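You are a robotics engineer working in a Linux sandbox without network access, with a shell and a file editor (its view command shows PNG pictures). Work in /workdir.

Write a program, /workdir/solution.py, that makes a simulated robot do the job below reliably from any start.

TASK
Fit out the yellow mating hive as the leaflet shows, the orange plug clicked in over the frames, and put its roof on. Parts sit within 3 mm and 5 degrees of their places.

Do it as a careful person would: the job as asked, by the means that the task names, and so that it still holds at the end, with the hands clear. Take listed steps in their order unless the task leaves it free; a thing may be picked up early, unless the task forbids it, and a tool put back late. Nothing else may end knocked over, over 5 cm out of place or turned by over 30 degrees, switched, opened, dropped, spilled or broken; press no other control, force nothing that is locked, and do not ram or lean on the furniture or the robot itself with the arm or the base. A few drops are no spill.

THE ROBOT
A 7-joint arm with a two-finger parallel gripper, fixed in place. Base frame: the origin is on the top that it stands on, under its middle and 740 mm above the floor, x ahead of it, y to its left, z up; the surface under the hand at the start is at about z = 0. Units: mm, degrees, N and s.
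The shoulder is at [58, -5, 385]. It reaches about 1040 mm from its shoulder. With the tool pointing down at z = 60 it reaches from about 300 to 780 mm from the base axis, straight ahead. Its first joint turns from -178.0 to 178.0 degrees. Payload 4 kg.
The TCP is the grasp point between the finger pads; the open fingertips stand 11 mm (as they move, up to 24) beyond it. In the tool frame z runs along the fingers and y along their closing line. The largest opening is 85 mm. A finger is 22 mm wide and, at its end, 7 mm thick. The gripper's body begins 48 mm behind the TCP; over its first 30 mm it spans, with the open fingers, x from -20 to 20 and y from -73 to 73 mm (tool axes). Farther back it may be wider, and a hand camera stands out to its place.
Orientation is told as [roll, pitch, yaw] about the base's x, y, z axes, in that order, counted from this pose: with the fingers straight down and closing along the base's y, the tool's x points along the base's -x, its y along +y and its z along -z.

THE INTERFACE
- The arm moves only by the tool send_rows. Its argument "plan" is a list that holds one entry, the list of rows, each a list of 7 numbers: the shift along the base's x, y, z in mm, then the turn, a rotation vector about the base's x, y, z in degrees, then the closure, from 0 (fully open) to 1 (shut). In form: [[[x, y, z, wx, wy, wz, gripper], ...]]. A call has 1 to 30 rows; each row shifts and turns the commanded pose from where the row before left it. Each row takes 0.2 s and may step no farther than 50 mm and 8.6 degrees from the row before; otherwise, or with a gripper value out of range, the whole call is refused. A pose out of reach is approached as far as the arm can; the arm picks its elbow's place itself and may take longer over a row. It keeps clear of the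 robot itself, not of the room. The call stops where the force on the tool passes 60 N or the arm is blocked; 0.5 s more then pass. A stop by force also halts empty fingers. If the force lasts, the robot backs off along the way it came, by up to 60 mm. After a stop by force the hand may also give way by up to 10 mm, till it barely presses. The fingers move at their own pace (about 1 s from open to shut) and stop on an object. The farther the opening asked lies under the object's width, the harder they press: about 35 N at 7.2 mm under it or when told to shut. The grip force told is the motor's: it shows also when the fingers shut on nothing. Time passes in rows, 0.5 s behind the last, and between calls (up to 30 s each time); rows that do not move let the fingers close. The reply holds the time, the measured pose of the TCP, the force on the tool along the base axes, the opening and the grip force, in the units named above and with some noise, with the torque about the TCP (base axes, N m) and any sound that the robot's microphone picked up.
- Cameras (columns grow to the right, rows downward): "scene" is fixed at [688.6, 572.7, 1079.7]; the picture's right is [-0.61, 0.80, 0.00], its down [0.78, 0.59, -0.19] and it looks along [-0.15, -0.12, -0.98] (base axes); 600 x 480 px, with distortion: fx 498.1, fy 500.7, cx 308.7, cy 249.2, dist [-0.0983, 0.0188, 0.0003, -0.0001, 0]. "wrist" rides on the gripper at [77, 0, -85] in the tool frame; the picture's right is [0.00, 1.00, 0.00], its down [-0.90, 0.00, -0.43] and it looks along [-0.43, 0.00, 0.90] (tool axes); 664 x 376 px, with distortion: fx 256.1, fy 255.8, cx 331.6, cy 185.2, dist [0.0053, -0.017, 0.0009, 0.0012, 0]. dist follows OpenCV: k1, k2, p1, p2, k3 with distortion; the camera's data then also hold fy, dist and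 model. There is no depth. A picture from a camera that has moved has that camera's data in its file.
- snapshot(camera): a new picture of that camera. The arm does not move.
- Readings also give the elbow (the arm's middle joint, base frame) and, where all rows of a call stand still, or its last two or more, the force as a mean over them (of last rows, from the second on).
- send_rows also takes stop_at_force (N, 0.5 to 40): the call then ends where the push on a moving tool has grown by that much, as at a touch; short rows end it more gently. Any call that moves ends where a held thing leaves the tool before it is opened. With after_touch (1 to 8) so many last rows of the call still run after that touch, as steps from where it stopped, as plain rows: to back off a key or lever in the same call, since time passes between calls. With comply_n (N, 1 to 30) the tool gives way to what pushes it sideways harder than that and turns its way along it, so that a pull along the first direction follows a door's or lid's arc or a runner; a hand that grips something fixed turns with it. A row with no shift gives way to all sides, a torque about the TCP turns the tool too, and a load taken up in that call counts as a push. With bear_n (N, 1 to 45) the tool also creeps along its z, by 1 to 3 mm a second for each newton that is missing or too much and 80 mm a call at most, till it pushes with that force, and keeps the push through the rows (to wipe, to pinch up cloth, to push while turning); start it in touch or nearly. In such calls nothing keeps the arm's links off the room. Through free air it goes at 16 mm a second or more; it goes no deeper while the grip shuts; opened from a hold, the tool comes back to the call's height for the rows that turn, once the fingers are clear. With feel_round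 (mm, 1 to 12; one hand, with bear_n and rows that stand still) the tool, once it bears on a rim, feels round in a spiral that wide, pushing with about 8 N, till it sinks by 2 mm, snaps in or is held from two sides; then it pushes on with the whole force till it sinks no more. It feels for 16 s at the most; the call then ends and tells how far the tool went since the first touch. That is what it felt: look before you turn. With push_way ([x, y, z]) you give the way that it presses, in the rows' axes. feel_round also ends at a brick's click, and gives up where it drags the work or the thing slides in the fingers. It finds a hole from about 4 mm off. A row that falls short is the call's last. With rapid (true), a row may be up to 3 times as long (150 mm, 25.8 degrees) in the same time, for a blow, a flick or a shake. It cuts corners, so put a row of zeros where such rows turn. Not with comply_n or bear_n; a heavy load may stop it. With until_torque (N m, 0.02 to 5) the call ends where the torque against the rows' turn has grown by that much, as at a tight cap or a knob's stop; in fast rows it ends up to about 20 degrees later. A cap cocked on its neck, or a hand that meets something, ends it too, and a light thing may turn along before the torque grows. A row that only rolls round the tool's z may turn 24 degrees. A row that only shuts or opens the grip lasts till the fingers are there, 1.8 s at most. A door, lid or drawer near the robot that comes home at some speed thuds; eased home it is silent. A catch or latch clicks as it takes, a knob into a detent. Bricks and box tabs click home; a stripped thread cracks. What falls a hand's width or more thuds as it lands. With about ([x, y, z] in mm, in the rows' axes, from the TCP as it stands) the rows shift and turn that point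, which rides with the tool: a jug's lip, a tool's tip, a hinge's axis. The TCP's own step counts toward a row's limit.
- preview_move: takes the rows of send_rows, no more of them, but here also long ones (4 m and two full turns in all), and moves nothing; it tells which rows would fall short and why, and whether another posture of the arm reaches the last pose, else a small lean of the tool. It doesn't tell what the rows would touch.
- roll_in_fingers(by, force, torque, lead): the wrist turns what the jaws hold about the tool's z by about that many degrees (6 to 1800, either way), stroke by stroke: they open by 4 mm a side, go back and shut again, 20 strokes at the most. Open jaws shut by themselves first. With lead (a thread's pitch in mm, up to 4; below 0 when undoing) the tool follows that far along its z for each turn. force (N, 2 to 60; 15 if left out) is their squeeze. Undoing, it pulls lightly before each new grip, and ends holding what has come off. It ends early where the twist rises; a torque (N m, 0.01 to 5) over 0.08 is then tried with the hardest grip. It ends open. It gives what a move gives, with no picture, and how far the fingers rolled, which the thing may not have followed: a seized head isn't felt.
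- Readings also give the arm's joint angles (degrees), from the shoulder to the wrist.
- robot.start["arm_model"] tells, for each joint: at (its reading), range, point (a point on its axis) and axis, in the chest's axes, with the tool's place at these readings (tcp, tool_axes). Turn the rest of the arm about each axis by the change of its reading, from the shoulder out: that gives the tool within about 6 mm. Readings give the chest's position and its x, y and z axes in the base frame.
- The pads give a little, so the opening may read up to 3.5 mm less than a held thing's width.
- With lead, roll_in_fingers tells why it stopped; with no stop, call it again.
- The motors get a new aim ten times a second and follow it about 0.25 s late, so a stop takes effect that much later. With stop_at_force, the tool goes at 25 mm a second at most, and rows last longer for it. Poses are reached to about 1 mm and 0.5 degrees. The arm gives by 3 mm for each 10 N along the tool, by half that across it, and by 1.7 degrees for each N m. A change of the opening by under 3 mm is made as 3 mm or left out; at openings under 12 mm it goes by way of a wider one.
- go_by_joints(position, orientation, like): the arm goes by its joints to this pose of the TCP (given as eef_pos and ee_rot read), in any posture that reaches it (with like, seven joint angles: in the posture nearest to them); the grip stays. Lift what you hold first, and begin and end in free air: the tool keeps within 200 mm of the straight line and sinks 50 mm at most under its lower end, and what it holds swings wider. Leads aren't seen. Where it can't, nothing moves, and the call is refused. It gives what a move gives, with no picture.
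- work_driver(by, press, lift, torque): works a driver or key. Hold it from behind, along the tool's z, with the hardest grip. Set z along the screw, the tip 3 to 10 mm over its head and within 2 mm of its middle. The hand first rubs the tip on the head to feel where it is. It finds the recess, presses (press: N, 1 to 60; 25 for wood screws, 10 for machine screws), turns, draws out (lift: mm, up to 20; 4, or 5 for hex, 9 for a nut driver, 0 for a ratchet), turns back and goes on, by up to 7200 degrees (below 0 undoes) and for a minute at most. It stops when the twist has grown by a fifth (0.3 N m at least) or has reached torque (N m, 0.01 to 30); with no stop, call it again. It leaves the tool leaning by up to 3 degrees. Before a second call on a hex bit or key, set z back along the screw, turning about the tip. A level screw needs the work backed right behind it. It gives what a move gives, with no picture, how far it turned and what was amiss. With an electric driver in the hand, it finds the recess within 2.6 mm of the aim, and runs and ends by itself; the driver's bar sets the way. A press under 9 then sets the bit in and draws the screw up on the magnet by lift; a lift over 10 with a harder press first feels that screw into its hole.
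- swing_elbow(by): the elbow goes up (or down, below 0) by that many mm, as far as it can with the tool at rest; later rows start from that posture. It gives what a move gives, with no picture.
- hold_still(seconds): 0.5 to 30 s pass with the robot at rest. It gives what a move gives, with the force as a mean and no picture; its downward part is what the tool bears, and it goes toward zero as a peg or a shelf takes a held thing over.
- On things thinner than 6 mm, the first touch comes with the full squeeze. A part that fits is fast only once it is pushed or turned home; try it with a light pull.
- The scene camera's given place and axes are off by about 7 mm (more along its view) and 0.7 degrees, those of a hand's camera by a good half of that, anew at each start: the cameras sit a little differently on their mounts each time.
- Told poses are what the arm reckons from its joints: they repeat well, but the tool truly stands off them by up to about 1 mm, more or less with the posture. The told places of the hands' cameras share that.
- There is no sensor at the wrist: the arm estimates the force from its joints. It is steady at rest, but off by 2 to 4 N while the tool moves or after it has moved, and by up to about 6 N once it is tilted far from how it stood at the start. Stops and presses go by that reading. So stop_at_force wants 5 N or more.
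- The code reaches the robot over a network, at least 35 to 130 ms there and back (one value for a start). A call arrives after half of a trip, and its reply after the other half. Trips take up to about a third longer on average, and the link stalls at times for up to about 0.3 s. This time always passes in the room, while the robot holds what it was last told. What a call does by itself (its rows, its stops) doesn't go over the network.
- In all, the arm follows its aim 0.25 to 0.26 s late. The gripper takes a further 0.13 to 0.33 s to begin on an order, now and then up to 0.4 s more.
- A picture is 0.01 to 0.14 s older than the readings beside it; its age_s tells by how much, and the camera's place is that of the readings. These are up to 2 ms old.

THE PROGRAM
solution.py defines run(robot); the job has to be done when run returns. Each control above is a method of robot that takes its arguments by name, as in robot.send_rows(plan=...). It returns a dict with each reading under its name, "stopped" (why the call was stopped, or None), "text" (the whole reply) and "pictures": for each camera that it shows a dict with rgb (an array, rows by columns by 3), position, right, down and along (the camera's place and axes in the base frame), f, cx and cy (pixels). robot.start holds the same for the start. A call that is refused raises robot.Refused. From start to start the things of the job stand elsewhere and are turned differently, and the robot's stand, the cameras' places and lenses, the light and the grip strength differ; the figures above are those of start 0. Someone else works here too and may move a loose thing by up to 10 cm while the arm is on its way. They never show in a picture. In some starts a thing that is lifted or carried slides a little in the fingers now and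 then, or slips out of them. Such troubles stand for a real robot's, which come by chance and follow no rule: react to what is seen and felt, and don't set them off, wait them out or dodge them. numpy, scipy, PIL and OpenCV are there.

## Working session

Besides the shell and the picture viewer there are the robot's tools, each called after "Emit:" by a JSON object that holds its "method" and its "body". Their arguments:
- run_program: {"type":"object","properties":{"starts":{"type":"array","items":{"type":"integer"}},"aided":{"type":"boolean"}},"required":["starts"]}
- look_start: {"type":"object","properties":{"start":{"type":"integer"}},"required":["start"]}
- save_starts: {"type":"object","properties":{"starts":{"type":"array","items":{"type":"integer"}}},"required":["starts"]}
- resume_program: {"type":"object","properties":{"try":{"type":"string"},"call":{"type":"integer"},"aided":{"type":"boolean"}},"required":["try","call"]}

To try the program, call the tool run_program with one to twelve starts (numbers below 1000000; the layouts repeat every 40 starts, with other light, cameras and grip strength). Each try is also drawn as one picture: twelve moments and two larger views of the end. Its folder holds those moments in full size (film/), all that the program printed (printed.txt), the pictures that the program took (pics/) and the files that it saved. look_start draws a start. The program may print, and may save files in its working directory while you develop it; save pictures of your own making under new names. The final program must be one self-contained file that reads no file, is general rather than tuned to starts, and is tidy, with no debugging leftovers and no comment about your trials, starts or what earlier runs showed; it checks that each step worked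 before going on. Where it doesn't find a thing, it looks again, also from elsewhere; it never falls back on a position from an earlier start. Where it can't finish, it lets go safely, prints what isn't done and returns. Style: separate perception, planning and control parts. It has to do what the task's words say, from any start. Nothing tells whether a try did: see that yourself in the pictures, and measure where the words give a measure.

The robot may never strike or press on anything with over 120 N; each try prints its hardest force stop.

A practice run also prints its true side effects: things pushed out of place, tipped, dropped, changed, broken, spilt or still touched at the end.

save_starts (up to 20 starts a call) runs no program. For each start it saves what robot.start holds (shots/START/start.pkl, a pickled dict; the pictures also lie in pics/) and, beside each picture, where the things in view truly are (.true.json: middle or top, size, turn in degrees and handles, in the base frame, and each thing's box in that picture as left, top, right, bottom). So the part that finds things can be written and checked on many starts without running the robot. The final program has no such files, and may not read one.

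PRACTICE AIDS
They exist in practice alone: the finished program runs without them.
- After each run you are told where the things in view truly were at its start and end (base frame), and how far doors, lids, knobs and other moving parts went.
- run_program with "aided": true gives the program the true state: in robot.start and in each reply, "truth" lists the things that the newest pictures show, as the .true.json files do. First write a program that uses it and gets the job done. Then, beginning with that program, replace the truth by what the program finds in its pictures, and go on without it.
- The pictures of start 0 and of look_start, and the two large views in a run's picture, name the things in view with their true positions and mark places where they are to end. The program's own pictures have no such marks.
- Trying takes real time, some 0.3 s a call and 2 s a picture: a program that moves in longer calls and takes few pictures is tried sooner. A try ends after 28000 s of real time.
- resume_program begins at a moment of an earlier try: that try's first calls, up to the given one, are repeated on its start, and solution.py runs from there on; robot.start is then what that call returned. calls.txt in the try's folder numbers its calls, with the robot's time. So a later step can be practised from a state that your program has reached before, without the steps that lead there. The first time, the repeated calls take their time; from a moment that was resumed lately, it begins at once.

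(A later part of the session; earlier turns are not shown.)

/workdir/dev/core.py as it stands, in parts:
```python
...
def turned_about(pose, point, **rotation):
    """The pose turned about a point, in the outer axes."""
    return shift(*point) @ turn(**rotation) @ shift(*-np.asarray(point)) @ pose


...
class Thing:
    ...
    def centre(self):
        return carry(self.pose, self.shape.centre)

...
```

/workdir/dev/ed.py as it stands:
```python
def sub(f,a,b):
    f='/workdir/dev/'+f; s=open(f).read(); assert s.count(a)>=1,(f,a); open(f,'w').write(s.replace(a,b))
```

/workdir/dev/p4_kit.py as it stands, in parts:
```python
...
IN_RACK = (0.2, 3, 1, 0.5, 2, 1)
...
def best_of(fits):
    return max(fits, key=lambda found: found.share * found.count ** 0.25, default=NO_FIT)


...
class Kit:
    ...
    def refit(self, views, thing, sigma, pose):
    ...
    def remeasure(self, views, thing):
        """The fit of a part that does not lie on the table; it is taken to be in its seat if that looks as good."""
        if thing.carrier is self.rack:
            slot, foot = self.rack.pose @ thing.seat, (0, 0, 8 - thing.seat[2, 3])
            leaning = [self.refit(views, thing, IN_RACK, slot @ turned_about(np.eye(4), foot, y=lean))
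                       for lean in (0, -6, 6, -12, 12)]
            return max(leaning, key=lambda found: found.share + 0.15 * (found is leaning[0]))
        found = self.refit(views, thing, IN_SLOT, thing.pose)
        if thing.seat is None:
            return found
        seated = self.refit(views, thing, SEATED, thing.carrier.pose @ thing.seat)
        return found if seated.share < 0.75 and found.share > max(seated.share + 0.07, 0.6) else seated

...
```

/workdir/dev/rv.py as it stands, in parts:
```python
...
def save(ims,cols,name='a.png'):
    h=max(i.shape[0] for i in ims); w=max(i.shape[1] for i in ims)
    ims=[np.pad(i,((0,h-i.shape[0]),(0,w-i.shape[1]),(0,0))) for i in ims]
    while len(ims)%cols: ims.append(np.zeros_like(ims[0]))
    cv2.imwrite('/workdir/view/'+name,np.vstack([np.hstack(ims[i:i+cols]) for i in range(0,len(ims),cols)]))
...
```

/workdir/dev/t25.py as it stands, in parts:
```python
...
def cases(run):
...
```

```bash
cd /workdir/dev; cat p6_control.py; cat hook.py; cat lg.sh
```

```text
# =============================================================================
# Control: moving the arm, working the fingers, taking pictures
# =============================================================================

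class Trouble(Exception):
    """A step has not gone as planned."""


class Dropped(Trouble):
    """The held thing has left the fingers."""


class Hopeless(Trouble):
    """Trying again would not help."""


def ramped_strides(length, top, gain):
    """The lengths of the rows of one call, which grow and shrink by `gain`, and cover at most this length."""
    for count in range(1, 31):
        rank = np.arange(1, count + 1)
        strides = np.minimum(gain * np.minimum(rank, rank[::-1]), top)
        if strides.sum() >= length:
            break
    return strides * min(length / strides.sum(), 1.0)


class Control:
    """The robot, commanded by poses. `aim` is the commanded pose, and `pose` the measured one."""

    def __init__(self, robot, hand):
        self.robot, self.hand, self.clicked = robot, hand, False
        self.note(robot.start)
        self.aim = self.pose
        self.arm = Kinematics(robot.start["arm_model"], np.array(robot.start["chest position"]))
        self.cameras = {"wrist": Camera([3, 3, 3, 0.4, 0.4, 0.4]), "scene": Camera([8, 8, 12, 0.7, 0.7, 0.7])}
        self.closure = float(np.clip(1 - self.opening / 85, 0, 1))

    def note(self, reading):
        self.reading, self.hand.pose = reading, pose_of_reading(reading)
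        self.clicked |= bool(re.search(r"heard:.*(snap|click)", reading.get("text") or ""))

    @property
    def pose(self):
        return self.hand.pose

    @property
    def posture(self):
        return np.array(self.reading["joint angles"], float)

    @property
    def opening(self):
        return self.reading["gripper_width"]

    def send(self, steps, **options):
        rows = [[float(value) for value in step] + [self.closure] for step in steps]
        self.note(self.robot.send_rows(plan=[rows], **options))
        stop = self.reading["stopped"] or ("out of reach" if "out of reach" in self.reading["text"] else "")
        self.aim = self.pose if stop else functools.reduce(nudged, steps, self.aim)
        if "left the tool" in stop:
            raise Dropped("it slipped out of the fingers")
        return stop

    def feel(self, poses, stride=45.0, **options):
        """Move through the poses, starting and ending gently; why the move was stopped, if it was."""
        path = [self.aim] + list(poses)
        marks = np.cumsum([0] + [max(apart(a, b) * np.array([1, 5.5])) + 1e-6 for a, b in zip(path, path[1:])])
        stretch = max(np.hypot(*self.arm.wrist(pose)[:2]) for pose in path)
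        gain, done, stop = np.interp(stretch, (560, 660), (12, 4)), 0.0, ""
        while done < marks[-1] - 1e-7 and not stop:
            places = done + np.cumsum(ramped_strides(marks[-1] - done, stride, gain))
            numbers = np.interp(places, marks, np.arange(len(path))) - 1e-9
            rows = [nudged(path[int(n)], n % 1 * difference(path[int(n) + 1], path[int(n)])) for n in numbers]
            done, stop = places[-1], self.send([difference(b, a) for a, b in zip([self.aim] + rows, rows)], **options)
        return stop

    def move(self, poses, stride=45.0):
        stop = self.feel(poses, stride)
        if not stop and apart(self.pose, poses[-1])[0] > 2:
            stop = self.send([np.zeros(6)])
        if self.reading["stopped"] or apart(self.pose, poses[-1])[0] > 12:
            raise Trouble(f"the arm did not get through ({stop})")

    def settle(self, pose):
        """Move straight to a pose, and correct what is missing."""
        self.move([pose], 20)
        for _ in range(2):
            if not within(self.pose, pose, 0.3, 0.15):
                self.aim = self.pose
                self.move([pose])

    def press(self, most):
        """Push down ever harder, giving way to the sides, till something clicks or the force is reached."""
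        idle = np.array(self.reading["force"])
        for _ in range(20):
            force = self.reading["force"] - idle
            if self.clicked or force[2] > most or self.send([np.r_[0.15 * force[:2], -1.5, 0, 0, 0]] * 2):
                break

    def swing(self, pose, posture):
        """Go by the joints to a pose in free air."""
        try:
            self.note(self.robot.go_by_joints(position=pose[:3, 3].tolist(), like=posture.tolist(),
                                              orientation=angles_of_pose(pose).tolist()))
        except self.robot.Refused as refusal:
            raise Trouble(f"the arm cannot change its posture ({refusal})")
        self.aim = self.pose

    def set_opening(self, opening):
        self.closure = float(np.clip(1 - opening / 85, 0, 1))
        self.send([np.zeros(6)])

    def look(self, name):
        self.send([np.zeros(6)])
        return self.view(name, self.robot.snapshot(camera=name)["pictures"][name])

    def view(self, name, picture):
        tool, opening = self.pose.copy(), round(min(self.opening, 85))
        if name == "wrist":
            axes = np.c_[picture["right"], picture["down"], picture["along"]]
            tool[:3, :3] = Rotation.from_matrix(axes @ WRIST_MOUNT[:3, :3].T).as_matrix()
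            self.hand.pose = tool
            return View(picture, self.cameras[name], [(finger_shape(opening), tool), (knuckle_shape(opening), tool)], tool)
        robot = [(finger_shape(opening), tool), (palm_shape(opening), tool), (STAND, np.eye(4)), (POLE, np.eye(4))]
        return View(picture, self.cameras[name], robot + self.arm.bodies(self.posture))


# ---- development hook ----
import time as _time, pickle as _pickle, base64 as _b64, traceback as _tb, zlib as _zlib
np.set_printoptions(precision=1, suppress=True, linewidth=200)
_S = dict(calls=0, w=None, truth=[], shots=0, depth=0, f=None)
def _log(*a, show=False):
    w = _S['w']; s = ' '.join([f"[{_S['calls']:3d} {w.control.reading['time'] if w else 0:4.0f}s]"] + [str(x) for x in a])
    if _S['f'] is None: _S['f'] = open('log.txt', 'w')
    print(s, file=_S['f'], flush=True)
    if show: print(s, flush=True)
class _Robot:
    def __init__(s, r): s.r, s.start, s.Refused = r, r.start, r.Refused
    def __getattr__(s, n):
        f = getattr(s.r, n)
        def g(**k):
            _S['calls'] += 1; out = f(**k)
            if out.get('truth'): _S['truth'] = out['truth']
            if n == 'snapshot':
                w = _S['w']; _S['shots'] += 1
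                if SAVE: _pickle.dump(dict(cam=k['camera'], pic=out['pictures'][k['camera']], reading={a: b for a, b in w.control.reading.items() if a not in ('pictures',)}, state=_state(w, w.held is None and any(t.last is not None for t in w.kit.things)), truth=out.get('truth')), open(f"v{_S['calls']:03d}.pkl", 'wb'))
            else:
                extra = [l for l in out['text'].splitlines() if not l.startswith('stopped') and any(x in l.lower() for x in ('sound', 'heard', 'short', 'reach', 'click', 'thud', 'slid', 'left the'))]
                if out.get('stopped') or extra: _log('   !', n, {a: b for a, b in k.items() if a != 'plan'}, (out.get('stopped') or '').split(';')[0].replace('the force on the tool changed by as much as was asked','touch'), extra, 'F', out['force'], 'z', out['eef_pos'][2])
                elif n == 'go_by_joints': _log('   swing', np.array(out['joint angles']) - k['like'])
            return out
        return g
def _state(w, pal=True):
    k = w.kit; allt = k.things + [k.hand]
    return dict(pal={n: _zlib.compress(c.palette.astype(np.float16).tobytes(), 1) for n, c in w.control.cameras.items() if pal}, things=[(t.local, None if t.carrier is None else allt.index(t.carrier), t.sure, t.last) for t in allt], bench=k.bench,
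                cams={n: (c.error.copy(), list(c.greys), c.calibrated) for n, c in w.control.cameras.items()}, closure=w.control.closure,
                astray=[t.astray for t in allt], seats=[t.seat for t in allt], hints={i: t.hints for i, t in enumerate(allt)}, held=w.held and allt.index(w.held), model=_S['model'], calls=_S['calls'],
                clicked=w.control.clicked, width=w.plan and w.plan.grip.width, home=w.home)
def _restore(w, s):
    k = w.kit; allt = k.things + [k.hand]
    for t, (l, c, su, la) in zip(k.things, s['things']): t.local, t.carrier, t.sure, t.last = l, None if c is None else allt[c], su, la
    for n, p in s.get('pal', {}).items(): c = w.control.cameras[n]; c.palette[:] = np.frombuffer(_zlib.decompress(p), np.float16).reshape(c.palette.shape)
    for t, x in zip(allt, s.get('astray', ())): t.astray = x
    for t, x in zip(allt, s.get('seats', [t.seat if t.carrier is k.rack else None for t in allt])): t.seat = x
    w.control.clicked = s.get('clicked', False); k.bench = s['bench']; w.control.closure = s['closure']; _S['calls'] = s['calls']
    for n, (e, g, c) in s['cams'].items(): m = w.control.cameras[n]; m.error[:] = e; m.greys = g; m.calibrated = c; m.correct()
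    w.home = s.get('home', w.home); [setattr(allt[i], 'hints', p) for i, p in s['hints'].items()]; w.held = None if s['held'] is None else allt[s['held']]
def _wrap(cls, name, show, quiet=False):
    f = getattr(cls, name)
    def g(self, *a, **k):
        t = _time.process_time(); pre = show(self, a, None, None); _S['depth'] += quiet
        try: r = f(self, *a, **k)
        finally: _S['depth'] -= quiet
        m = show(self, a, r, pre or 0)
        if m and not _S['depth']: _log(f'  {name}', m, f'({_time.process_time() - t:.1f}s)' if _time.process_time() - t > 1.5 else '')
        return r
    setattr(cls, name, g)
def _rel(P, Q): return np.r_[(inverse(Q) @ P)[:3, 3], rotvec(inverse(Q) @ P)]
def _err(t):
    c = [np.array(x['centre']) - t.centre for x in _S['truth'] if x['name'].split()[-1] in t.name.split() and ('rest' in t.name) == ('rest' in x['name'])] if t.known else []
    return f' TRUE{min(c, key=np.linalg.norm)}' if c else ''
def _plan(s, a, r, pre):
    if pre is None: return
    if r is None: return a[0].name + ' None'
    T = r.start @ r.grip.tool; U = r.place.pose @ r.grip.tool
    return f"{a[0].name} cost {r.cost:.1f} w{r.grip.width} gc{r.grip.cost:.1f} tw{r.grip.twist} open {r.taking.opening}/{r.leaving.opening} way {r.taking.way} tilt {np.degrees(np.arccos(-T[2,2])):.0f}->{np.degrees(np.arccos(-U[2,2])):.0f} entry {r.place.entry} {'' if r.onward else 'SWING'}"
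def _gauge(s, a, r, pre):
    if pre is None: return [a[1].pose]
    return f"{a[1].name} {r} pick {s.debug[2].argmax()} sh {s.debug[0][s.debug[2].argmax()].share:.2f} dpart {_rel(a[1].pose, pre[0])} in hive {_rel(a[1].pose, s.hive.pose) if s.hive.known else ''}" + _err(a[1])
def _track(s, a, r, pre):
    if pre is None: _S['fit'] = NO_FIT; return [a[1].pose]
    d = a[1].offset(a[1].pose, pre[0]); t = a[1]
    if a[0].tool is not None or r is False or d[0] > 3: return f"{t.name} {'W' if a[0].tool is not None else 'S'} {r} sh {_S['fit'].share:.2f} n {_S['fit'].count} moved {d[0]:.1f} {d[1]:.1f}" + (f' local {_rel(t.pose, t.carrier.pose)}' if t.carrier else '') + _err(t)
def _refit(s, a, r, pre):
    if pre is not None: _S['fit'] = r
def _find(s, a, r, pre):
    if pre is None: return
    return f"{a[1].name} {'W' if a[0].tool is not None else 'S'} sh {r.share:.2f} n {r.count} " + ('NONE' if r.pose is None else str(carry(r.pose, a[1].shape.centre)))
def _hooks():
    _wrap(Planner, 'stage', _plan, True); _wrap(Planner, 'clear_away', _plan, True); _wrap(Planner, 'rake', lambda s, a, r, pre: pre is not None and str(r and (r[0][:3, 3], r[1][:3, 3])), True); _wrap(Planner, 'plan', _plan); _wrap(Planner, 'shunt', lambda s, a, r, pre: pre is not None and (r and f'{r.cost:.1f} {_rel(r.place.pose, r.start)} at {r.grip.pinch}' or 'None'), True); _wrap(Kit, 'gauge', _gauge, True); _wrap(Kit, 'track', _track, True); _wrap(Kit, 'refit', _refit); _wrap(Kit, 'remeasure', _refit); _wrap(Kit, 'find', _find)
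    def _seek(s, a, r, pre):
        if pre is None: return
        f = r[1]; t = a[1]
        if f.pose is None: return t.name + ' none'
        c = carry(f.pose, t.shape.centre); e = [np.array(x['centre']) - c for x in _S['truth'] if x['name'].split()[-1] in t.name.split() and 'rest' not in x['name']]
        return f"{t.name} sh {f.share:.2f} n {f.count} at {c} up {f.pose[2, :3].round(2).tolist()}" + (f' TRUE{min(e, key=np.linalg.norm)}' if e else '')
    _wrap(Kit, 'seek', _seek, True); _wrap(Kit, 'sight_hive', lambda s, a, r, pre: pre is not None and f'{r.share:.2f}', True)
    doubt = Thing.doubt
    def d(self): _log(' > doubt', self.name); doubt(self)
    Thing.doubt = d
    _wrap(Control, 'feel', lambda s, a, r, pre: pre is not None and not r and apart(s.pose, a[0][-1])[0] > 2.5 and f'off {difference(s.pose, a[0][-1])} slack {s.arm.slack(a[0][-1]):.0f}')
    _wrap(Control, 'set_opening', lambda s, a, r, pre: pre is not None and a[0] == 0 and f"width {s.opening} F {s.reading['force']}")
    _wrap(Kit, 'calibrate', lambda s, a, r, pre: pre is not None and str(r) + ' '.join(str(c.error.round(2).tolist()) for c in {v.camera: 0 for v in a[0]}))
    for n in ('hunt', 'free', 'examine', 'inspect', 'pinch', 'shunt', 'lay_down', 'insert', 'verify'):
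        def wrap(n, f):
            def g(self, *a):
                x = getattr(a[0], 'thing', a[0]); _log(' >', n, getattr(x, 'name', ''), show=n in ('hunt', 'shunt', 'free')); return f(self, *a)
            return g
        setattr(Worker, n, wrap(n, getattr(Worker, n)))
    regain = Worker.regain
    def g(self, trouble):
        _log('TROUBLE', trouble, show=True); regain(self, trouble)
        _pickle.dump(_state(self), open(f"s_{_S['calls']:03d}.pkl", 'wb'))
    Worker.regain = g
_hooks()
_real_run = run
def run(robot):
    st = _pickle.loads(_b64.b64decode(STATE)) if STATE else None
    r = _Robot(robot); r.start = dict(robot.start)
    if st: r.start['arm_model'] = st['model']
    if 'eef_pos' not in r.start: r.start.update(robot.send_rows(plan=[[[0]*6+[st['closure']]]]))
    _S.update(model=r.start['arm_model'], calls=0, w=None, f=None, shots=0, truth=[])
    init, steps = Worker.__init__, Worker.steps
    def __init__(self, rb):
        init(self, rb); _S['w'] = self
        if st: _restore(self, st)
    def wrapped(self):
        def step(name, f):
            def g():
                _pickle.dump(_state(self), open(f"s_{name.replace(' ', '')}.pkl", 'wb')); _log('==', name, f'cpu {_time.process_time():.0f}')
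                return f()
            return name, g
        all_ = [step(n, f) for n, f in steps(self)]; names = [n.replace(' ', '') for n, _ in all_]
        if ONLY and ONLY[-1].endswith('+'): return all_[names.index(ONLY[0][:-1]):]
        return [s for s, n in zip(all_, names) if not ONLY or n in ONLY]
    Worker.__init__, Worker.steps = __init__, wrapped
    try:
        if 'experiment' in globals(): experiment(Worker(r))
        else: _real_run(r)
    except Exception: _log(_tb.format_exc()[-1200:], show=True)
    finally: Worker.__init__, Worker.steps = init, steps
    _pickle.dump(_state(_S['w']), open('s_end.pkl', 'wb')); _log('END', f"cpu {_time.process_time():.0f} shots {_S['shots']}", show=True)
#!/bin/bash
# lg.sh run from to : condensed log between two call numbers
f=$(ls -d /workdir/runs/$(printf %03d ${1%.*})_start${1#*.})/log.txt
awk -v a=$2 -v b=$3 '{s=substr($0,2,4)+0} s>=a && s<=b' $f | grep -v -E "track.*True sh 0\.[7-9].*moved [0-2]\.[0-9] [0-1]\.[0-9]" | sed -E 's/ +/ /g; s/\[ /[/g; s/\.0? / /g' | cut -c1-${4:-170}
```

```bash
cd /workdir/dev; cat p7_job.py
```

```text
# =============================================================================
# The job: looking, taking, placing, and the steps of the leaflet
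# =============================================================================

HANG, ROOF_SEAT = 107.8, 101.5  # heights in the hive of the frames' tops and of the roof's lower edge

# A part, the thing that takes it, its seat there, and the places relative to that thing at which it may be let go.
# The first look at the two is taken from one of the `peeks`: steps to the side, along the closing line and along
# the base's y. `sight` tells whether the wrist camera, at a point in the part's frame, sees the part go in.
# `leeway` is how far off the part may seem: most seats hold their parts more closely than a picture can tell.
Fitting = collections.namedtuple("Fitting", "thing base seat places peeks sight leeway",
                                 defaults=[[(0, 0)], lambda camera: True, 4.0])


def fittings_of(kit):
    """The leaflet's steps."""
    def either_way(thing, seat, entry, low, **more):
        return Fitting(thing, kit.hive, seat, [Place(seat @ twin, entry, low) for twin in thing.twins], **more)

    # The gate is let go with its foot against the wall, a little way into its guides, and slides home.
    slots = [Place(shift(GATE_X, -74.2, GUIDE_TOP - depth) @ turn(x=np.degrees(0.8 / depth)),
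                   RIM + 11 - GUIDE_TOP + depth, depth + 7, 12 / depth) for depth in (22, 17, 13, 10, 7)]
    hole = shift(HOLE_X, 0, 6)
    return [
        Fitting(kit.gate, kit.hive, shift(GATE_X, -74.5, FLOOR) @ turn(x=1.2), slots, [(0, -8)], lambda camera: camera[1] < -8),
        either_way(kit.feeder, shift(FEEDER_X, 0, FLOOR), 116, 85),
        either_way(kit.excluder, shift(EXCLUDER_X, 0, HANG), 114, 21),
        *[either_way(frame, shift(x, 0, HANG), 105, 21) for frame, x in zip(kit.frames, FRAME_X[::-1])],
        either_way(kit.board, shift(z=HANG), 25, 11, peeks=[(-50, 0), (50, 0)], leeway=3.2),
        Fitting(kit.plug, kit.board, hole, [Place(hole @ turn(z=yaw), 34, 23) for yaw in range(0, 360, 30)],
                [(-45, 0), (45, 0)], lambda camera: camera[2] > 60),
        either_way(kit.roof, shift(z=ROOF_SEAT), 45, 36, peeks=[(-130, 0), (130, 0)], leeway=2.5)]


def nearest_seat(fitting):
    """Of the ways in which a part can sit in its seat, the one that is nearest to how it is turned."""
    seats = [fitting.seat @ twin for twin in fitting.thing.twins]
    return min(seats, key=lambda seat: apart(fitting.base.pose @ seat, fitting.thing.pose)[1])


class Worker:
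    def __init__(self, robot):
        self.kit = Kit()
        self.control = Control(robot, self.kit.hand)
        self.planner = Planner(self.control.arm, self.kit)
        self.held, self.plan = None, None
        self.goal = None  # the tool pose that the hand is making for
        self.home = np.eye(4)  # where the hive belongs, in its own frame

    # ---- getting about

    def router(self):
        load = self.held and (self.held.shape, self.held.local)
        return Router(self.control.arm, self.kit.obstacles(self.kit.hand), min(self.control.opening, 85), load)

    def follow(self, route):
        for leg in route[1]:
            if apart(self.control.pose, leg[-1])[0] > 1 or len(leg) > 1:
                self.control.move(leg)

    def travel(self, end, onward=()):
        """Go through free air to a pose, in a posture from which the arm can follow the poses onward."""
        self.travel_to_any([(end, onward)])

    def travel_to_any(self, goals):
        """Go to one of the first (pose, poses onward), if possible without a change of posture."""
        control, router = self.control, self.router()
        for end, onward in goals[:8]:
            route = router.route(control.posture[None], control.pose, end, onward)
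            if route:
                return self.follow(route)
        for end, onward in goals[:20]:
            hub = router.hub(end)
            route = router.route(control.arm.postures(hub), hub, end, onward)
            if route:
                away = router.route(control.posture[None], control.pose, router.hub(control.pose))
                if away:
                    self.follow(away)
                else:
                    control.feel([router.aloft(control.pose, 300)], 15)
                if router.aloft(control.pose, 250)[2, 3] > control.pose[2, 3] + 1:
                    break
                control.swing(hub, route[2])
                return self.follow(route)
        raise Trouble("there is no free way")

    # ---- looking

    def visit(self, target, distance, earlier=()):
        """Take a picture of a point with the wrist camera, from elsewhere than the earlier ones."""
        poses = self.planner.vantages(target, distance, self.control.pose, [view.tool for view in earlier])
        self.travel_to_any([(pose, ()) for pose in poses])
        return self.control.look("wrist")

    def calibrate(self, scene):
        """Calibrate both cameras on the hive, which the scene camera has found; whether that has worked."""
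        kit, views, sightings = self.kit, [scene], [self.kit.hive.pose]
        for distance in (300, 240, 240):
            views.append(self.visit(kit.hive.centre, distance, views[1:]))
            found = kit.sight_hive(views[-1])
            if found.share < 0.6:
                return False
            sightings.append(found.pose)
            kit.hive.pose = upright(found.pose)
        kit.hive.pose = sightings[0]
        if kit.calibrate(views, sightings):
            for view in views[1:]:
                kit.learn(view)
            kit.update(scene)
            kit.update(self.control.look("scene"))
        return kit.hive.sure

    def survey(self):
        """Find the things and calibrate the cameras; the arm moves out of the way where that fails."""
        kit, control = self.kit, self.control
        for side in (-25, 50, -25, -25, None):
            scene = control.look("scene")
            kit.update(scene)
            if kit.hive.known and self.calibrate(scene):
                break
            if side is None:
                raise Hopeless("the hive is not to be seen")
            for camera in control.cameras.values():
                camera.reset()
            hub = self.router().hub(control.pose)
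            control.feel(through([control.pose, hub, turned_about(hub, control.arm.shoulder, z=side)]))
        for thing in kit.loose():
            if not thing.known and thing is not kit.rest:
                self.hunt(thing)
        kit.mark_bench()

    def review(self, view, target):
        """Bring a thing up to date, and what stands near it, but for the parts that have been fitted."""
        kit, centre = self.kit, target.centre
        for thing in kit.things:
            near = thing.known and thing.shape.distance(carry(inverse(thing.pose), [centre]))[0] < 90
            if near and (thing is target or not thing.rides(kit.hive)) and kit.track(view, thing) is False:
                thing.doubt()
        kit.learn(view)

    def inspect(self, thing):
        """Find a thing on the table in a close picture, or lose it."""
        views = []
        while len(views) < 2 and not thing.sure and thing.levelled(thing.pose) is not None:
            views.append(self.visit(thing.centre, 170 + thing.shape.radius, views))
            like = thing.levelled(thing.pose) if thing is self.kit.hive else None
            found = self.kit.find(views[-1], thing, (thing.centre[:2], 130), like)
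            if found.share > 0.55 and (thing not in self.kit.parts or self.kit.plausible(thing, found.pose)):
                thing.pose, thing.sure = found.pose, True
                self.review(views[-1], thing)
        if not thing.sure:
            thing.lose()

    def examine(self, site, thing):
        """Look at a place from several sides, till a lost part is found there."""
        kit, views = self.kit, []
        while len(views) < 5 and not thing.known:
            views.append(self.visit(np.r_[site, 50], 290, views))
            for other in kit.loose():
                if other.known and other.levelled(other.pose) is not None and kit.track(views[-1], other) is False:
                    other.sure = False
            kit.learn(views[-1], but=(YELLOW, LINER))
            if len(views) >= 3:
                kit.recover(views, site)

    def hunt(self, thing):
        """Look for a lost thing: round its last place, where the scene camera shows its colours, then all over."""
        kit = self.kit
        middle = (kit.hive.pose if kit.hive.known else kit.hive.last)[:3, 3] * (1, 1, 0)
        if thing in kit.parts and thing.last is not None:
            self.examine(carry(thing.last, thing.shape.centre)[:2], thing)
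            if not thing.known:
                self.control.feel([self.router().hub(self.control.pose)])
                pose = kit.quest([self.control.look("scene")], thing, middle[:2], 600).best([])[0]
                if kit.inland(pose[:2, 3]) > -150:
                    self.examine(carry(pose, thing.shape.centre)[:2], thing)
        for back, aside in ((None, None), (250, 200), (250, -200), (0, 250), (-150, 0), (0, -250)):
            if thing.known:
                return
            if back is None:
                kit.spot(self.control.look("scene"), thing)
            else:
                site = middle - back * unit(middle) + aside * np.cross(UP, unit(middle))
                kit.spot(self.visit(site, 430), thing, (site[:2], 380))
            if thing.known:
                self.inspect(thing)

    def locate(self, thing):
        """Make sure of where a part is, and of what is round it."""
        kit = self.kit
        kit.update(self.control.look("scene"))
        for other in dict.fromkeys([thing.carrier or thing, kit.hive] + kit.things):
            needed = other in (thing.carrier or thing, kit.hive)
            if needed and other.known and not other.sure:
                self.inspect(other)
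            if not other.known and other.carrier is None and (needed or other.last is not None):
                self.hunt(other)
                other.last = other.last if needed else None
        if not thing.known or not kit.hive.known:
            raise Trouble(f"the {(thing if kit.hive.known else kit.hive).name} is not to be seen")

    def seated(self, fitting):
        thing, base = fitting.thing, fitting.base
        if thing is self.kit.plug and thing.carrier is base and self.control.clicked:
            return True
        return thing.known and thing.sure and base.known \
            and np.less(thing.offset(thing.pose, base.pose @ fitting.seat), (fitting.leeway, 4.8)).all()

    def verify(self, *fittings):
        """Measure parts that should be in their seats, looking from elsewhere where they do not seem to be."""
        kit, views = self.kit, []
        target = np.mean([carry(fitting.base.pose @ fitting.seat, fitting.thing.shape.centre) for fitting in fittings], 0)
        for fitting in fittings:
            fitting.thing.sure = False
        for number in range(3):
            open_ones = [fitting for fitting in fittings if not self.seated(fitting)]
            if not open_ones:
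                return
            views.append(self.visit(target, 230, views) if number or len(fittings) > 1 else self.control.look("wrist"))
            if kit.track(views[-1], kit.hive) is not False:
                for fitting in open_ones:
                    kit.track(views[-1], fitting.thing)
        for fitting in fittings:
            if not fitting.thing.sure:
                fitting.thing.doubt()

    # ---- taking and placing

    def pinch(self, thing, plan):
        """Close the fingers on a thing; False if it, or what is round it, is no longer where the plan has it."""
        kit, control, way = self.kit, self.control, plan.taking.way
        tool = self.goal = plan.start @ plan.grip.before
        control.set_opening(plan.taking.opening)
        self.travel(raised(tool, HOVER, way), [tool, raised(tool, HOVER, way)] + plan.onward)
        before = [(other, other.pose) for other in kit.things if other.known]
        self.review(control.look("wrist"), thing)
        if thing.known and not thing.sure:
            thing.doubt()
        if not thing.sure or not all(other.known and within(other.pose, pose, 8, 6) for other, pose in before):
            return False
        tool = thing.pose @ plan.grip.before
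        control.settle(raised(tool, 35, way))
        if not control.feel([tool], 5, stop_at_force=8):
            control.settle(tool)
        if within(control.pose, tool, 3, 3):
            control.set_opening(0)
            if -min(4.5, 0.8 * plan.grip.width) < control.opening - plan.grip.width < 2.5:
                return True
            control.set_opening(plan.taking.opening)
        control.move([raised(control.pose, HOVER, way)], 15)
        thing.doubt()
        raise Trouble(f"the {thing.name} could not be gripped")

    def lift(self, thing, plan):
        self.held, self.plan, thing.hints = thing, plan._replace(start=thing.pose), [thing.pose]
        thing.carrier, thing.local = self.kit.hand, inverse(plan.grip.tool)
        self.control.move([raised(self.control.aim, HOVER, plan.taking.way)], 10)
        self.goal = plan.place.pose @ plan.grip.tool

    def shunt(self, fitting):
        """Slide the hive by its rim, well within what counts as its place, so that a part can be fitted."""
        control, hive = self.control, self.kit.hive
        plan = self.planner.shunt(fitting, hive.pose @ self.home)
        if plan is None:
            raise Hopeless(f"the {fitting.thing.name} cannot be brought to its place")
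        if not self.pinch(hive, plan):
            return
        home = hive.pose @ self.home
        with contextlib.suppress(Dropped):
            for _ in range(3):
                grip = inverse(hive.pose) @ control.pose
                lag = shift(*(control.aim - control.pose)[:2, 3])
                stop = control.feel([lag @ plan.place.pose @ grip], 4, stop_at_force=30)
                hive.pose = control.pose @ inverse(grip)
                if not self.kit.track(control.look("wrist"), hive) or stop or within(hive.pose, plan.place.pose, 3, 3):
                    break
        control.set_opening(plan.leaving.opening + 8)
        control.aim = control.pose
        control.move([raised(control.pose, HOVER)], 10)
        hive.sure = False
        self.inspect(hive)
        self.home = inverse(hive.pose if hive.known else hive.last) @ home

    def gauge(self, base=None):
        """Measure the held part and the thing that takes it in one picture; what `track` says of that thing."""
        view = self.control.look("wrist")
        if not self.kit.gauge(view, self.held) and self.control.opening < max(self.plan.grip.width - 5, 1):
            raise Dropped(f"the {self.held.name} is no longer in the fingers")
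        self.kit.learn(view)
        if base is None:
            return None
        seen = self.kit.track(view, self.kit.hive)
        return seen if base is self.kit.hive else self.kit.track(view, base)

    def let_go(self, opening, carrier, way=UP):
        control = self.control
        control.set_opening(opening)
        self.held.ride(carrier)
        self.held.sure, self.held = False, None
        control.move([raised(control.pose, HOVER, way)], 10)

    def lay_down(self, pose, opening, way=UP):
        """Set the held thing down in a pose."""
        control, thing = self.control, self.held
        self.travel(raised(pose, 30, way) @ inverse(thing.local), [pose @ inverse(thing.local)])
        self.gauge()
        tool = pose @ inverse(thing.local)
        control.settle(raised(tool, 30, way))
        if not control.feel([raised(tool, 6, way)], 4, stop_at_force=8):
            control.feel([raised(tool, -1.5)], 1.5, stop_at_force=6)
        self.let_go(opening, None, way)
        if within(thing.pose, pose, 5, 5):
            thing.pose = pose
        if thing.levelled(thing.pose) is None:
            thing.doubt()

    def insert(self, fitting):
        """Lower the held part into its place, measuring both on the way, and let it go."""
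        kit, control, thing, base, place = self.kit, self.control, self.held, fitting.base, self.plan.place
        local, bearing = place.local, base.pose[:3, 1] * 1.5 * (thing is kit.gate)

        def tool(height, aside=np.zeros(3)):
            return shift(*aside) @ raised(base.pose @ local, height) @ inverse(thing.local)

        def peek():
            router, across = self.router(), unit(tool(0)[:3, 1] * (1, 1, 0))
            poses = [tool(place.entry, a * across + b * base.pose[:3, 1]) for a, b in fitting.peeks]
            return max(poses, key=lambda pose: min(control.arm.slack(pose), 4 * router.free([pose])))

        for _ in range(5):
            aim = tool(0)
            if within(control.pose, peek(), 15, 8):
                control.settle(peek())
            else:
                self.travel(peek(), [tool(place.low), aim])
            if not self.gauge(base):
                control.move([self.router().aloft(control.pose, 230)])
                kit.update(control.look("scene"))
                kit.track(self.visit(kit.hive.centre, 330), kit.hive)
            elif within(tool(0), aim, 4, 2.5):
                break
        else:
            raise Trouble(f"the {base.name} is not to be seen under the {thing.name}")
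        control.settle(peek())
        for _ in range(4):
            if not control.feel([tool(place.low)], 5, stop_at_force=8):
                self.gauge(base)
                control.settle(tool(place.low))
                if not control.feel([tool(place.low - 4, bearing), tool(min(place.low - 4, 25), bearing)], 3,
                                    stop_at_force=7):
                    control.feel([tool(-1.5, bearing)], 1.5, stop_at_force=7)
                self.gauge(base)
                missing = (inverse(base.pose @ local) @ thing.pose)[:3, 3]
                if np.hypot(*missing[:2]) < 2.5 and missing[2] < 3.5 and apart(control.pose, tool(0))[1] < 4:
                    self.let_go(self.plan.leaving.opening, base)
                    thing.hints = [thing.pose, base.pose @ fitting.seat]
                    thing.local = thing.seat = nearest_seat(fitting)
                    return
            control.move([raised(control.pose, 12)])
            self.gauge(base)
            control.settle(tool(max((control.pose - tool(0))[2, 3], place.low)))
        raise Trouble(f"the {thing.name} does not go in")

    def put_back(self):
        """Set the held thing down where it was taken, or else on whatever is under it."""
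        control, plan = self.control, self.plan
        control.feel([self.router().aloft(control.pose, 137)], 5, stop_at_force=15)
        try:
            self.lay_down(plan.start, plan.taking.opening, plan.taking.way)
        except Dropped:
            raise
        except Trouble:
            control.feel([raised(control.pose, -self.held.centre[2])], stop_at_force=6)
            control.set_opening(plan.taking.opening)

    def regain(self, trouble):
        """Get the hand empty and clear after a trouble."""
        if not isinstance(trouble, Dropped):
            self.planner.failures += [self.goal] * (self.goal is not None)
            if self.held is not None:
                with contextlib.suppress(Dropped):
                    self.put_back()
        if self.held is not None:
            self.held.doubt()
            self.held = None
        self.control.feel([self.router().aloft(self.control.pose, 150)])

    def persist(self, move, *arguments):
        """Make a move again and again while it returns False or meets with trouble."""
        trouble = Trouble("the parts do not stay in their places")
        for _ in range(20):
            try:
                self.goal = None
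                if move(*arguments) is not False:
                    return
            except Hopeless:
                raise
            except Trouble as error:
                trouble = error
                self.regain(error)
        raise trouble

    # ---- the steps

    def bring(self, fitting, plan):
        """Carry out a plan that takes a part to its seat or to the table."""
        if self.pinch(fitting.thing, plan):
            self.lift(fitting.thing, plan)
            if plan.place.local is None:
                self.lay_down(plan.place.pose, plan.leaving.opening)
            else:
                self.insert(fitting)
                self.verify(fitting)

    def free(self, fitting):
        """Get a part out into the open."""
        thing, control = fitting.thing, self.control
        plan = self.planner.clear_away(thing)
        if plan:
            return self.bring(fitting, plan)
        stroke = self.planner.rake(thing, control.pose)
        if stroke is None:
            raise Hopeless(f"the {thing.name} cannot be got at")
        start, end = stroke
        self.goal = start
        control.set_opening(0)
        self.travel(raised(start, HOVER), [start, end])
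        control.settle(raised(start, 12))
        control.feel([raised(start, -10)], 1.5, stop_at_force=5)
        control.feel([shift(*(end - start)[:3, 3]) @ control.pose], 5, bear_n=3)
        control.move([raised(control.pose, HOVER)], 10)
        control.set_opening(60)
        thing.lose()

    def advance(self, fitting, later):
        """One move towards getting a part into its seat; parts that have fallen over the hive come away first."""
        thing, planner = fitting.thing, self.planner
        self.locate(thing)
        if self.seated(fitting):
            return thing.ride(fitting.base, nearest_seat(fitting))
        strays = [other for other in later if self.kit.over_hive(other.thing) and not self.seated(other)]
        if strays:
            return self.free(max(strays, key=lambda other: other.thing.centre[2]))
        plan, over_hive = planner.choose(fitting, thing.handles), self.kit.over_hive(thing)
        if plan is None and (over_hive or thing.astray):
            plan = planner.choose(fitting, thing.handles + thing.spares)
        if plan:
            return self.bring(fitting, plan)
        if over_hive or thing.astray and planner.givers(thing, *planner.seats(fitting))[0]:
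            return self.free(fitting)
        return self.shunt(fitting)

    def complete(self, fittings):
        """Whether these parts all sit in their seats; if not, a move is made towards that."""
        missing = [fitting for fitting in fittings if not self.seated(fitting)]
        if missing:
            self.advance(missing[0], missing[1:])
        return not missing

    def press_plug(self):
        """Press on the plug's head with the shut fingertips."""
        plug, control = self.kit.plug, self.control
        control.set_opening(0)
        pokes = self.planner.pokes(carry(plug.pose, (0, 0, 16)), control.pose, self.kit.obstacles())
        self.travel_to_any([(raised(tool, 40), [raised(tool, -5)]) for tool in pokes])
        tool = self.goal = raised(control.aim, -40)
        control.settle(raised(tool, 10))
        control.feel([raised(tool, -4)], 1.5, stop_at_force=6)
        control.press(52)
        control.move([raised(tool, 70)])
        control.set_opening(60)

    def fit_plug(self, fittings):
        self.control.clicked = False
        for _ in range(4):
            self.persist(self.complete, fittings)
            if not self.control.clicked:
                self.persist(self.press_plug)
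            self.persist(self.verify, *fittings[-2:])
            if self.control.clicked:
                return
        raise Trouble("the plug does not click in")

    def recheck(self, fittings):
        """Before the hive is covered, put right what has been disturbed in it."""
        self.persist(self.verify, *fittings[1:])
        self.persist(self.complete, fittings)

    def withdraw(self):
        self.control.feel([self.router().aloft(self.control.pose, 260)])

    def steps(self):
        """The steps of the job, as (name, function)."""
        kit, fittings = self.kit, fittings_of(self.kit)
        steps = [("survey", functools.partial(self.persist, self.survey))]
        for count, fitting in enumerate(fittings):
            if fitting.thing is kit.board:
                steps.append(("check of the inside", functools.partial(self.recheck, fittings[:count])))
            step = self.fit_plug if fitting.thing is kit.plug else functools.partial(self.persist, self.complete)
            steps.append((fitting.thing.name, functools.partial(step, fittings[:count + 1])))
        return steps


def run(robot):
    worker = Worker(robot)
    steps = worker.steps()
    for number, (_, step) in enumerate(steps):
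        try:
            step()
        except (Trouble, robot.Refused) as trouble:
            print(f"Stopped: {trouble}. Not done: {', '.join(name for name, _ in steps[number:])}.")
            break
    worker.withdraw()
```

```bash
cd /workdir/dev; cat t25.py; cat ed.py; sed -n 262,280p p5_planning.py; ls ../runs | tail -20
```

```text
# cases of dropped parts: build the kit, palette and views
from rv import *
from t24 import startview
def getview(w,d,c):
    r=pickle.load(open(f'{d}/v{c:03d}.pkl','rb')); w.control.note(r['reading']); v=w.control.view(r['cam'],r['pic']); v.rgb=r['pic']['rgb']; v.truth=r.get('truth'); v.call=c; return v
def cases(run):
    d=rundir(run); allc=sorted(int(f[-7:-4]) for f in glob.glob(d+'/v*.pkl')); C=pickle.load(open(d+'/cases.pkl','rb'))
    skip={c for _,cs,_ in C for c in cs}; pal={n:0 for n in ('wrist','scene')}; found={}; done=3
    for i,cs,last in C:
        for c in allc[done:]:
            if c>=cs[0]: break
            done+=1
            if c in skip: continue
            w,v=load(run,c,True)
            if v.tool is not None: 
                for j,P in found.items(): w.kit.things[j].carrier=w.kit.things[j].seat=None; w.kit.things[j].pose=P
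            Chart(v,w.kit.bodies()).learn(); n='scene' if v.tool is None else 'wrist'; pal[n]=pal[n]+v.camera.palette
        w,v=load(run,cs[0]); k=w.kit
        found.pop(i,0)
        for j,P in found.items(): k.things[j].carrier=k.things[j].seat=None; k.things[j].pose=P
        old=[x.pose if x.known else None for x in k.things]
        for n in pal: w.control.cameras[n].palette+=pal[n]
        vs=[getview(w,d,c) for c in cs]; t=k.things[i]
        yield w,t,vs,last
        found.update({j:x.pose for j,x in enumerate(k.things) if x.known and x in k.parts and x.carrier is None and (old[j] is None or not np.allclose(old[j],x.pose))})
def truth_err(t,vs,P):
    c=[np.array(x['centre'])-carry(P,t.shape.centre) for v in vs for x in v.truth or [] if x['name'].split()[-1] in t.name.split() and 'rest' not in x['name']]
    return min(c,key=np.linalg.norm) if c else None
if __name__=='__main__':
    ims=[]
    for run in sys.argv[2:]:
        for w,t,vs,last in cases(run):
            k=w.kit; t0=time.time(); wr=[v for v in vs if v.tool is not None]; t.last=last
            for v in wr: Chart(v,k.bodies()).learn((LINER,YELLOW))
            old={x:x.pose for x in k.parts if x.known}
            k.recover(wr,carry(last,t.shape.centre)[:2])
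            ch=[x for x in k.parts if x.known and (x not in old or not within(old[x],x.pose,5,5))]
            print(run,t.name,f'{time.time()-t0:.0f}s',[(x.name,truth_err(x,vs,x.pose)) for x in ch],'LOST',[x.name for x in k.parts if not x.known and x.last is not None])
            if t.known:
                allt=k.things; pickle.dump(dict(run=run,call=vs[-2].call,i=allt.index(t),poses=[(x.local,None if x.carrier is None else allt.index(x.carrier)) for x in allt]),open(f'/workdir/dev/cases/{run}_{vs[-2].call}.pkl','wb'))
            P=t.pose if t.known else last
            j=int(np.argmax([agreement(v,t.shape,P,k.bodies(t)+v.robot)[1] for v in wr])); v=wr[j]; c=Chart(v,k.bodies(t)).weigh(v.camera.odds())
            e=c.clues[np.unique(t.shape.material)].max(0).reshape(c.size[::-1])
            im=cv2.resize(v.rgb[:,:,::-1],None,fx=.5,fy=.5,interpolation=cv2.INTER_AREA)
            ims+=[np.dstack([((e+1)*127).astype(np.uint8)]*3),wire(v,[(x.shape,x.pose) for x in ch],im,.5,(255,0,255))]
    save(ims,6,sys.argv[1]+'.png')
def sub(f,a,b):
    f='/workdir/dev/'+f; s=open(f).read(); assert s.count(a)>=1,(f,a); open(f,'w').write(s.replace(a,b))
        for margin in margins if shut >= 0.8 else ():
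            opening = min(width + 2 * margin, 85)
            least = min(shut, hand_clearance(tool, opening, bodies))
            for cost, way in ways if least >= 0.8 else ():
                stroke = (raised(tool, height, way) for height in (0, 12, 30, 50, HOVER))
                if all(hand_clearance(pose, opening, bodies + [own], 1.0) >= 0.8 for pose in stroke):
                    cost += 2 / least + 1.5 / margin + 3 * sum(within(tool, other, 30, 17) for other in self.failures)
                    best = Room(cost, opening, way) if cost < best.cost else best
                    break
            if least > 5 and best.opening:
                break
        return best

    def taking(self, thing, start, grip, bodies, ways):
        """The room for picking a thing up; a twisted grip also needs room for the thing to turn."""
        for share in (0.5, 1.0) if grip.twist else ():
            turned = start @ turned_about(np.eye(4), grip.pinch, z=share * grip.twist)
            if clearance(carry(turned, thing.shape.skin(15)) + 4 * UP, bodies, 4.0) < 3:
                return Room(np.inf, None, UP)
013_start6
014_start2
014_start4
015_start4
016_start17
016_start2
016_start31
016_start38
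017_start10
017_start11
017_start7
017_start8
017_start9
018_start10
018_start11
018_start7
018_start8
018_start9
019_start17
019_start31
```

```bash
cd /workdir/dev; export OMP_NUM_THREADS=1; python - <<'E'
from ed import sub
sub('p4_kit.py','''            leaning = [self.refit(views, thing, IN_RACK, slot @ turned_about(np.eye(4), foot, y=lean))
                       for lean in (0, -6, 6, -12, 12)]
            return''','''            leaning = []
            for lean in (0, -6, 6, -12, 12, -18, 18, -24, 24):
                if best_of(leaning).share < 0.7:
                    leaning.append(self.refit(views, thing, IN_RACK, slot @ turned_about(np.eye(4), foot, y=lean)))
            return''')
E
time python t25.py a 18.9
```

```text
18.9 excluder 5s [('excluder', array([-0.37,  0.06, -0.12]))] LOST []
18.9 frame 3 21s [('frame 1', array([0.11, 0.27, 0.08])), ('frame 2', array([-0.43, -0.04,  0.34]))] LOST ['frame 3']
18.9 feeder 3s [('feeder', array([ 0.54, -0.51, -0.26]))] LOST []
18.9 crown board 3s [('crown board', array([-0.55, -0.43, -0.85]))] LOST []
real	0m33.761s
user	0m32.658s
sys	0m1.115s
```

```bash
cd /workdir/dev; export OMP_NUM_THREADS=1; cat > t35.py <<'E'
from t25 import *
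for w,t,vs,last in cases('18.9'):
    if t.name!='frame 3': continue
    k=w.kit; wr=[v for v in vs if v.tool is not None]
    print([v.call for v in vs])
    for x in k.frames: print(x.name, x.known and x.centre.round(0), x.carrier and x.carrier.name)
    for v in vs: print(v.call,[(x['name'],x['centre']) for x in v.truth if 'frame' in x['name']])
    print(last[:3,3])
    save([v.rgb[:,:,::-1] for v in wr],2,'a.png')
E
python t35.py
```

```text
[96, 99, 102, 105, 109, 111]
frame 1 [309. 540.  50.] rack
frame 2 [271. 540.  51.] rack
frame 3 False None
frame 4 [189. 544.  50.] rack
96 [('little comb frame', [296.0, 540.0, 50.0]), ('little comb frame', [256.0, 542.0, 50.0]), ('little comb frame', [342.0, 390.0, 60.0]), ('little comb frame', [189.0, 544.0, 51.0]), ('slotted frame holder', [213.0, 543.0, 15.0])]
99 [('little comb frame', [296.0, 540.0, 50.0]), ('little comb frame', [256.0, 542.0, 50.0]), ('little comb frame', [342.0, 390.0, 60.0]), ('little comb frame', [189.0, 544.0, 51.0]), ('slotted frame holder', [213.0, 543.0, 15.0])]
102 [('little comb frame', [296.0, 540.0, 50.0]), ('little comb frame', [256.0, 542.0, 50.0]), ('little comb frame', [342.0, 390.0, 60.0]), ('little comb frame', [189.0, 544.0, 51.0]), ('slotted frame holder', [213.0, 543.0, 15.0])]
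105 [('little comb frame', [296.0, 540.0, 50.0]), ('little comb frame', [256.0, 542.0, 50.0]), ('little comb frame', [342.0, 390.0, 60.0]), ('little comb frame', [189.0, 544.0, 51.0]), ('slotted frame holder', [213.0, 543.0, 15.0])]
109 [('little comb frame', [296.0, 540.0, 50.0]), ('little comb frame', [256.0, 542.0, 50.0]), ('little comb frame', [342.0, 390.0, 60.0]), ('little comb frame', [189.0, 544.0, 51.0]), ('slotted frame holder', [213.0, 543.0, 15.0])]
111 [('little comb frame', [296.0, 540.0, 50.0]), ('little comb frame', [256.0, 542.0, 50.0]), ('little comb frame', [342.0, 390.0, 60.0]), ('little comb frame', [189.0, 544.0, 51.0]), ('slotted frame holder', [213.0, 543.0, 15.0])]
[329.69 489.5  224.48]
```

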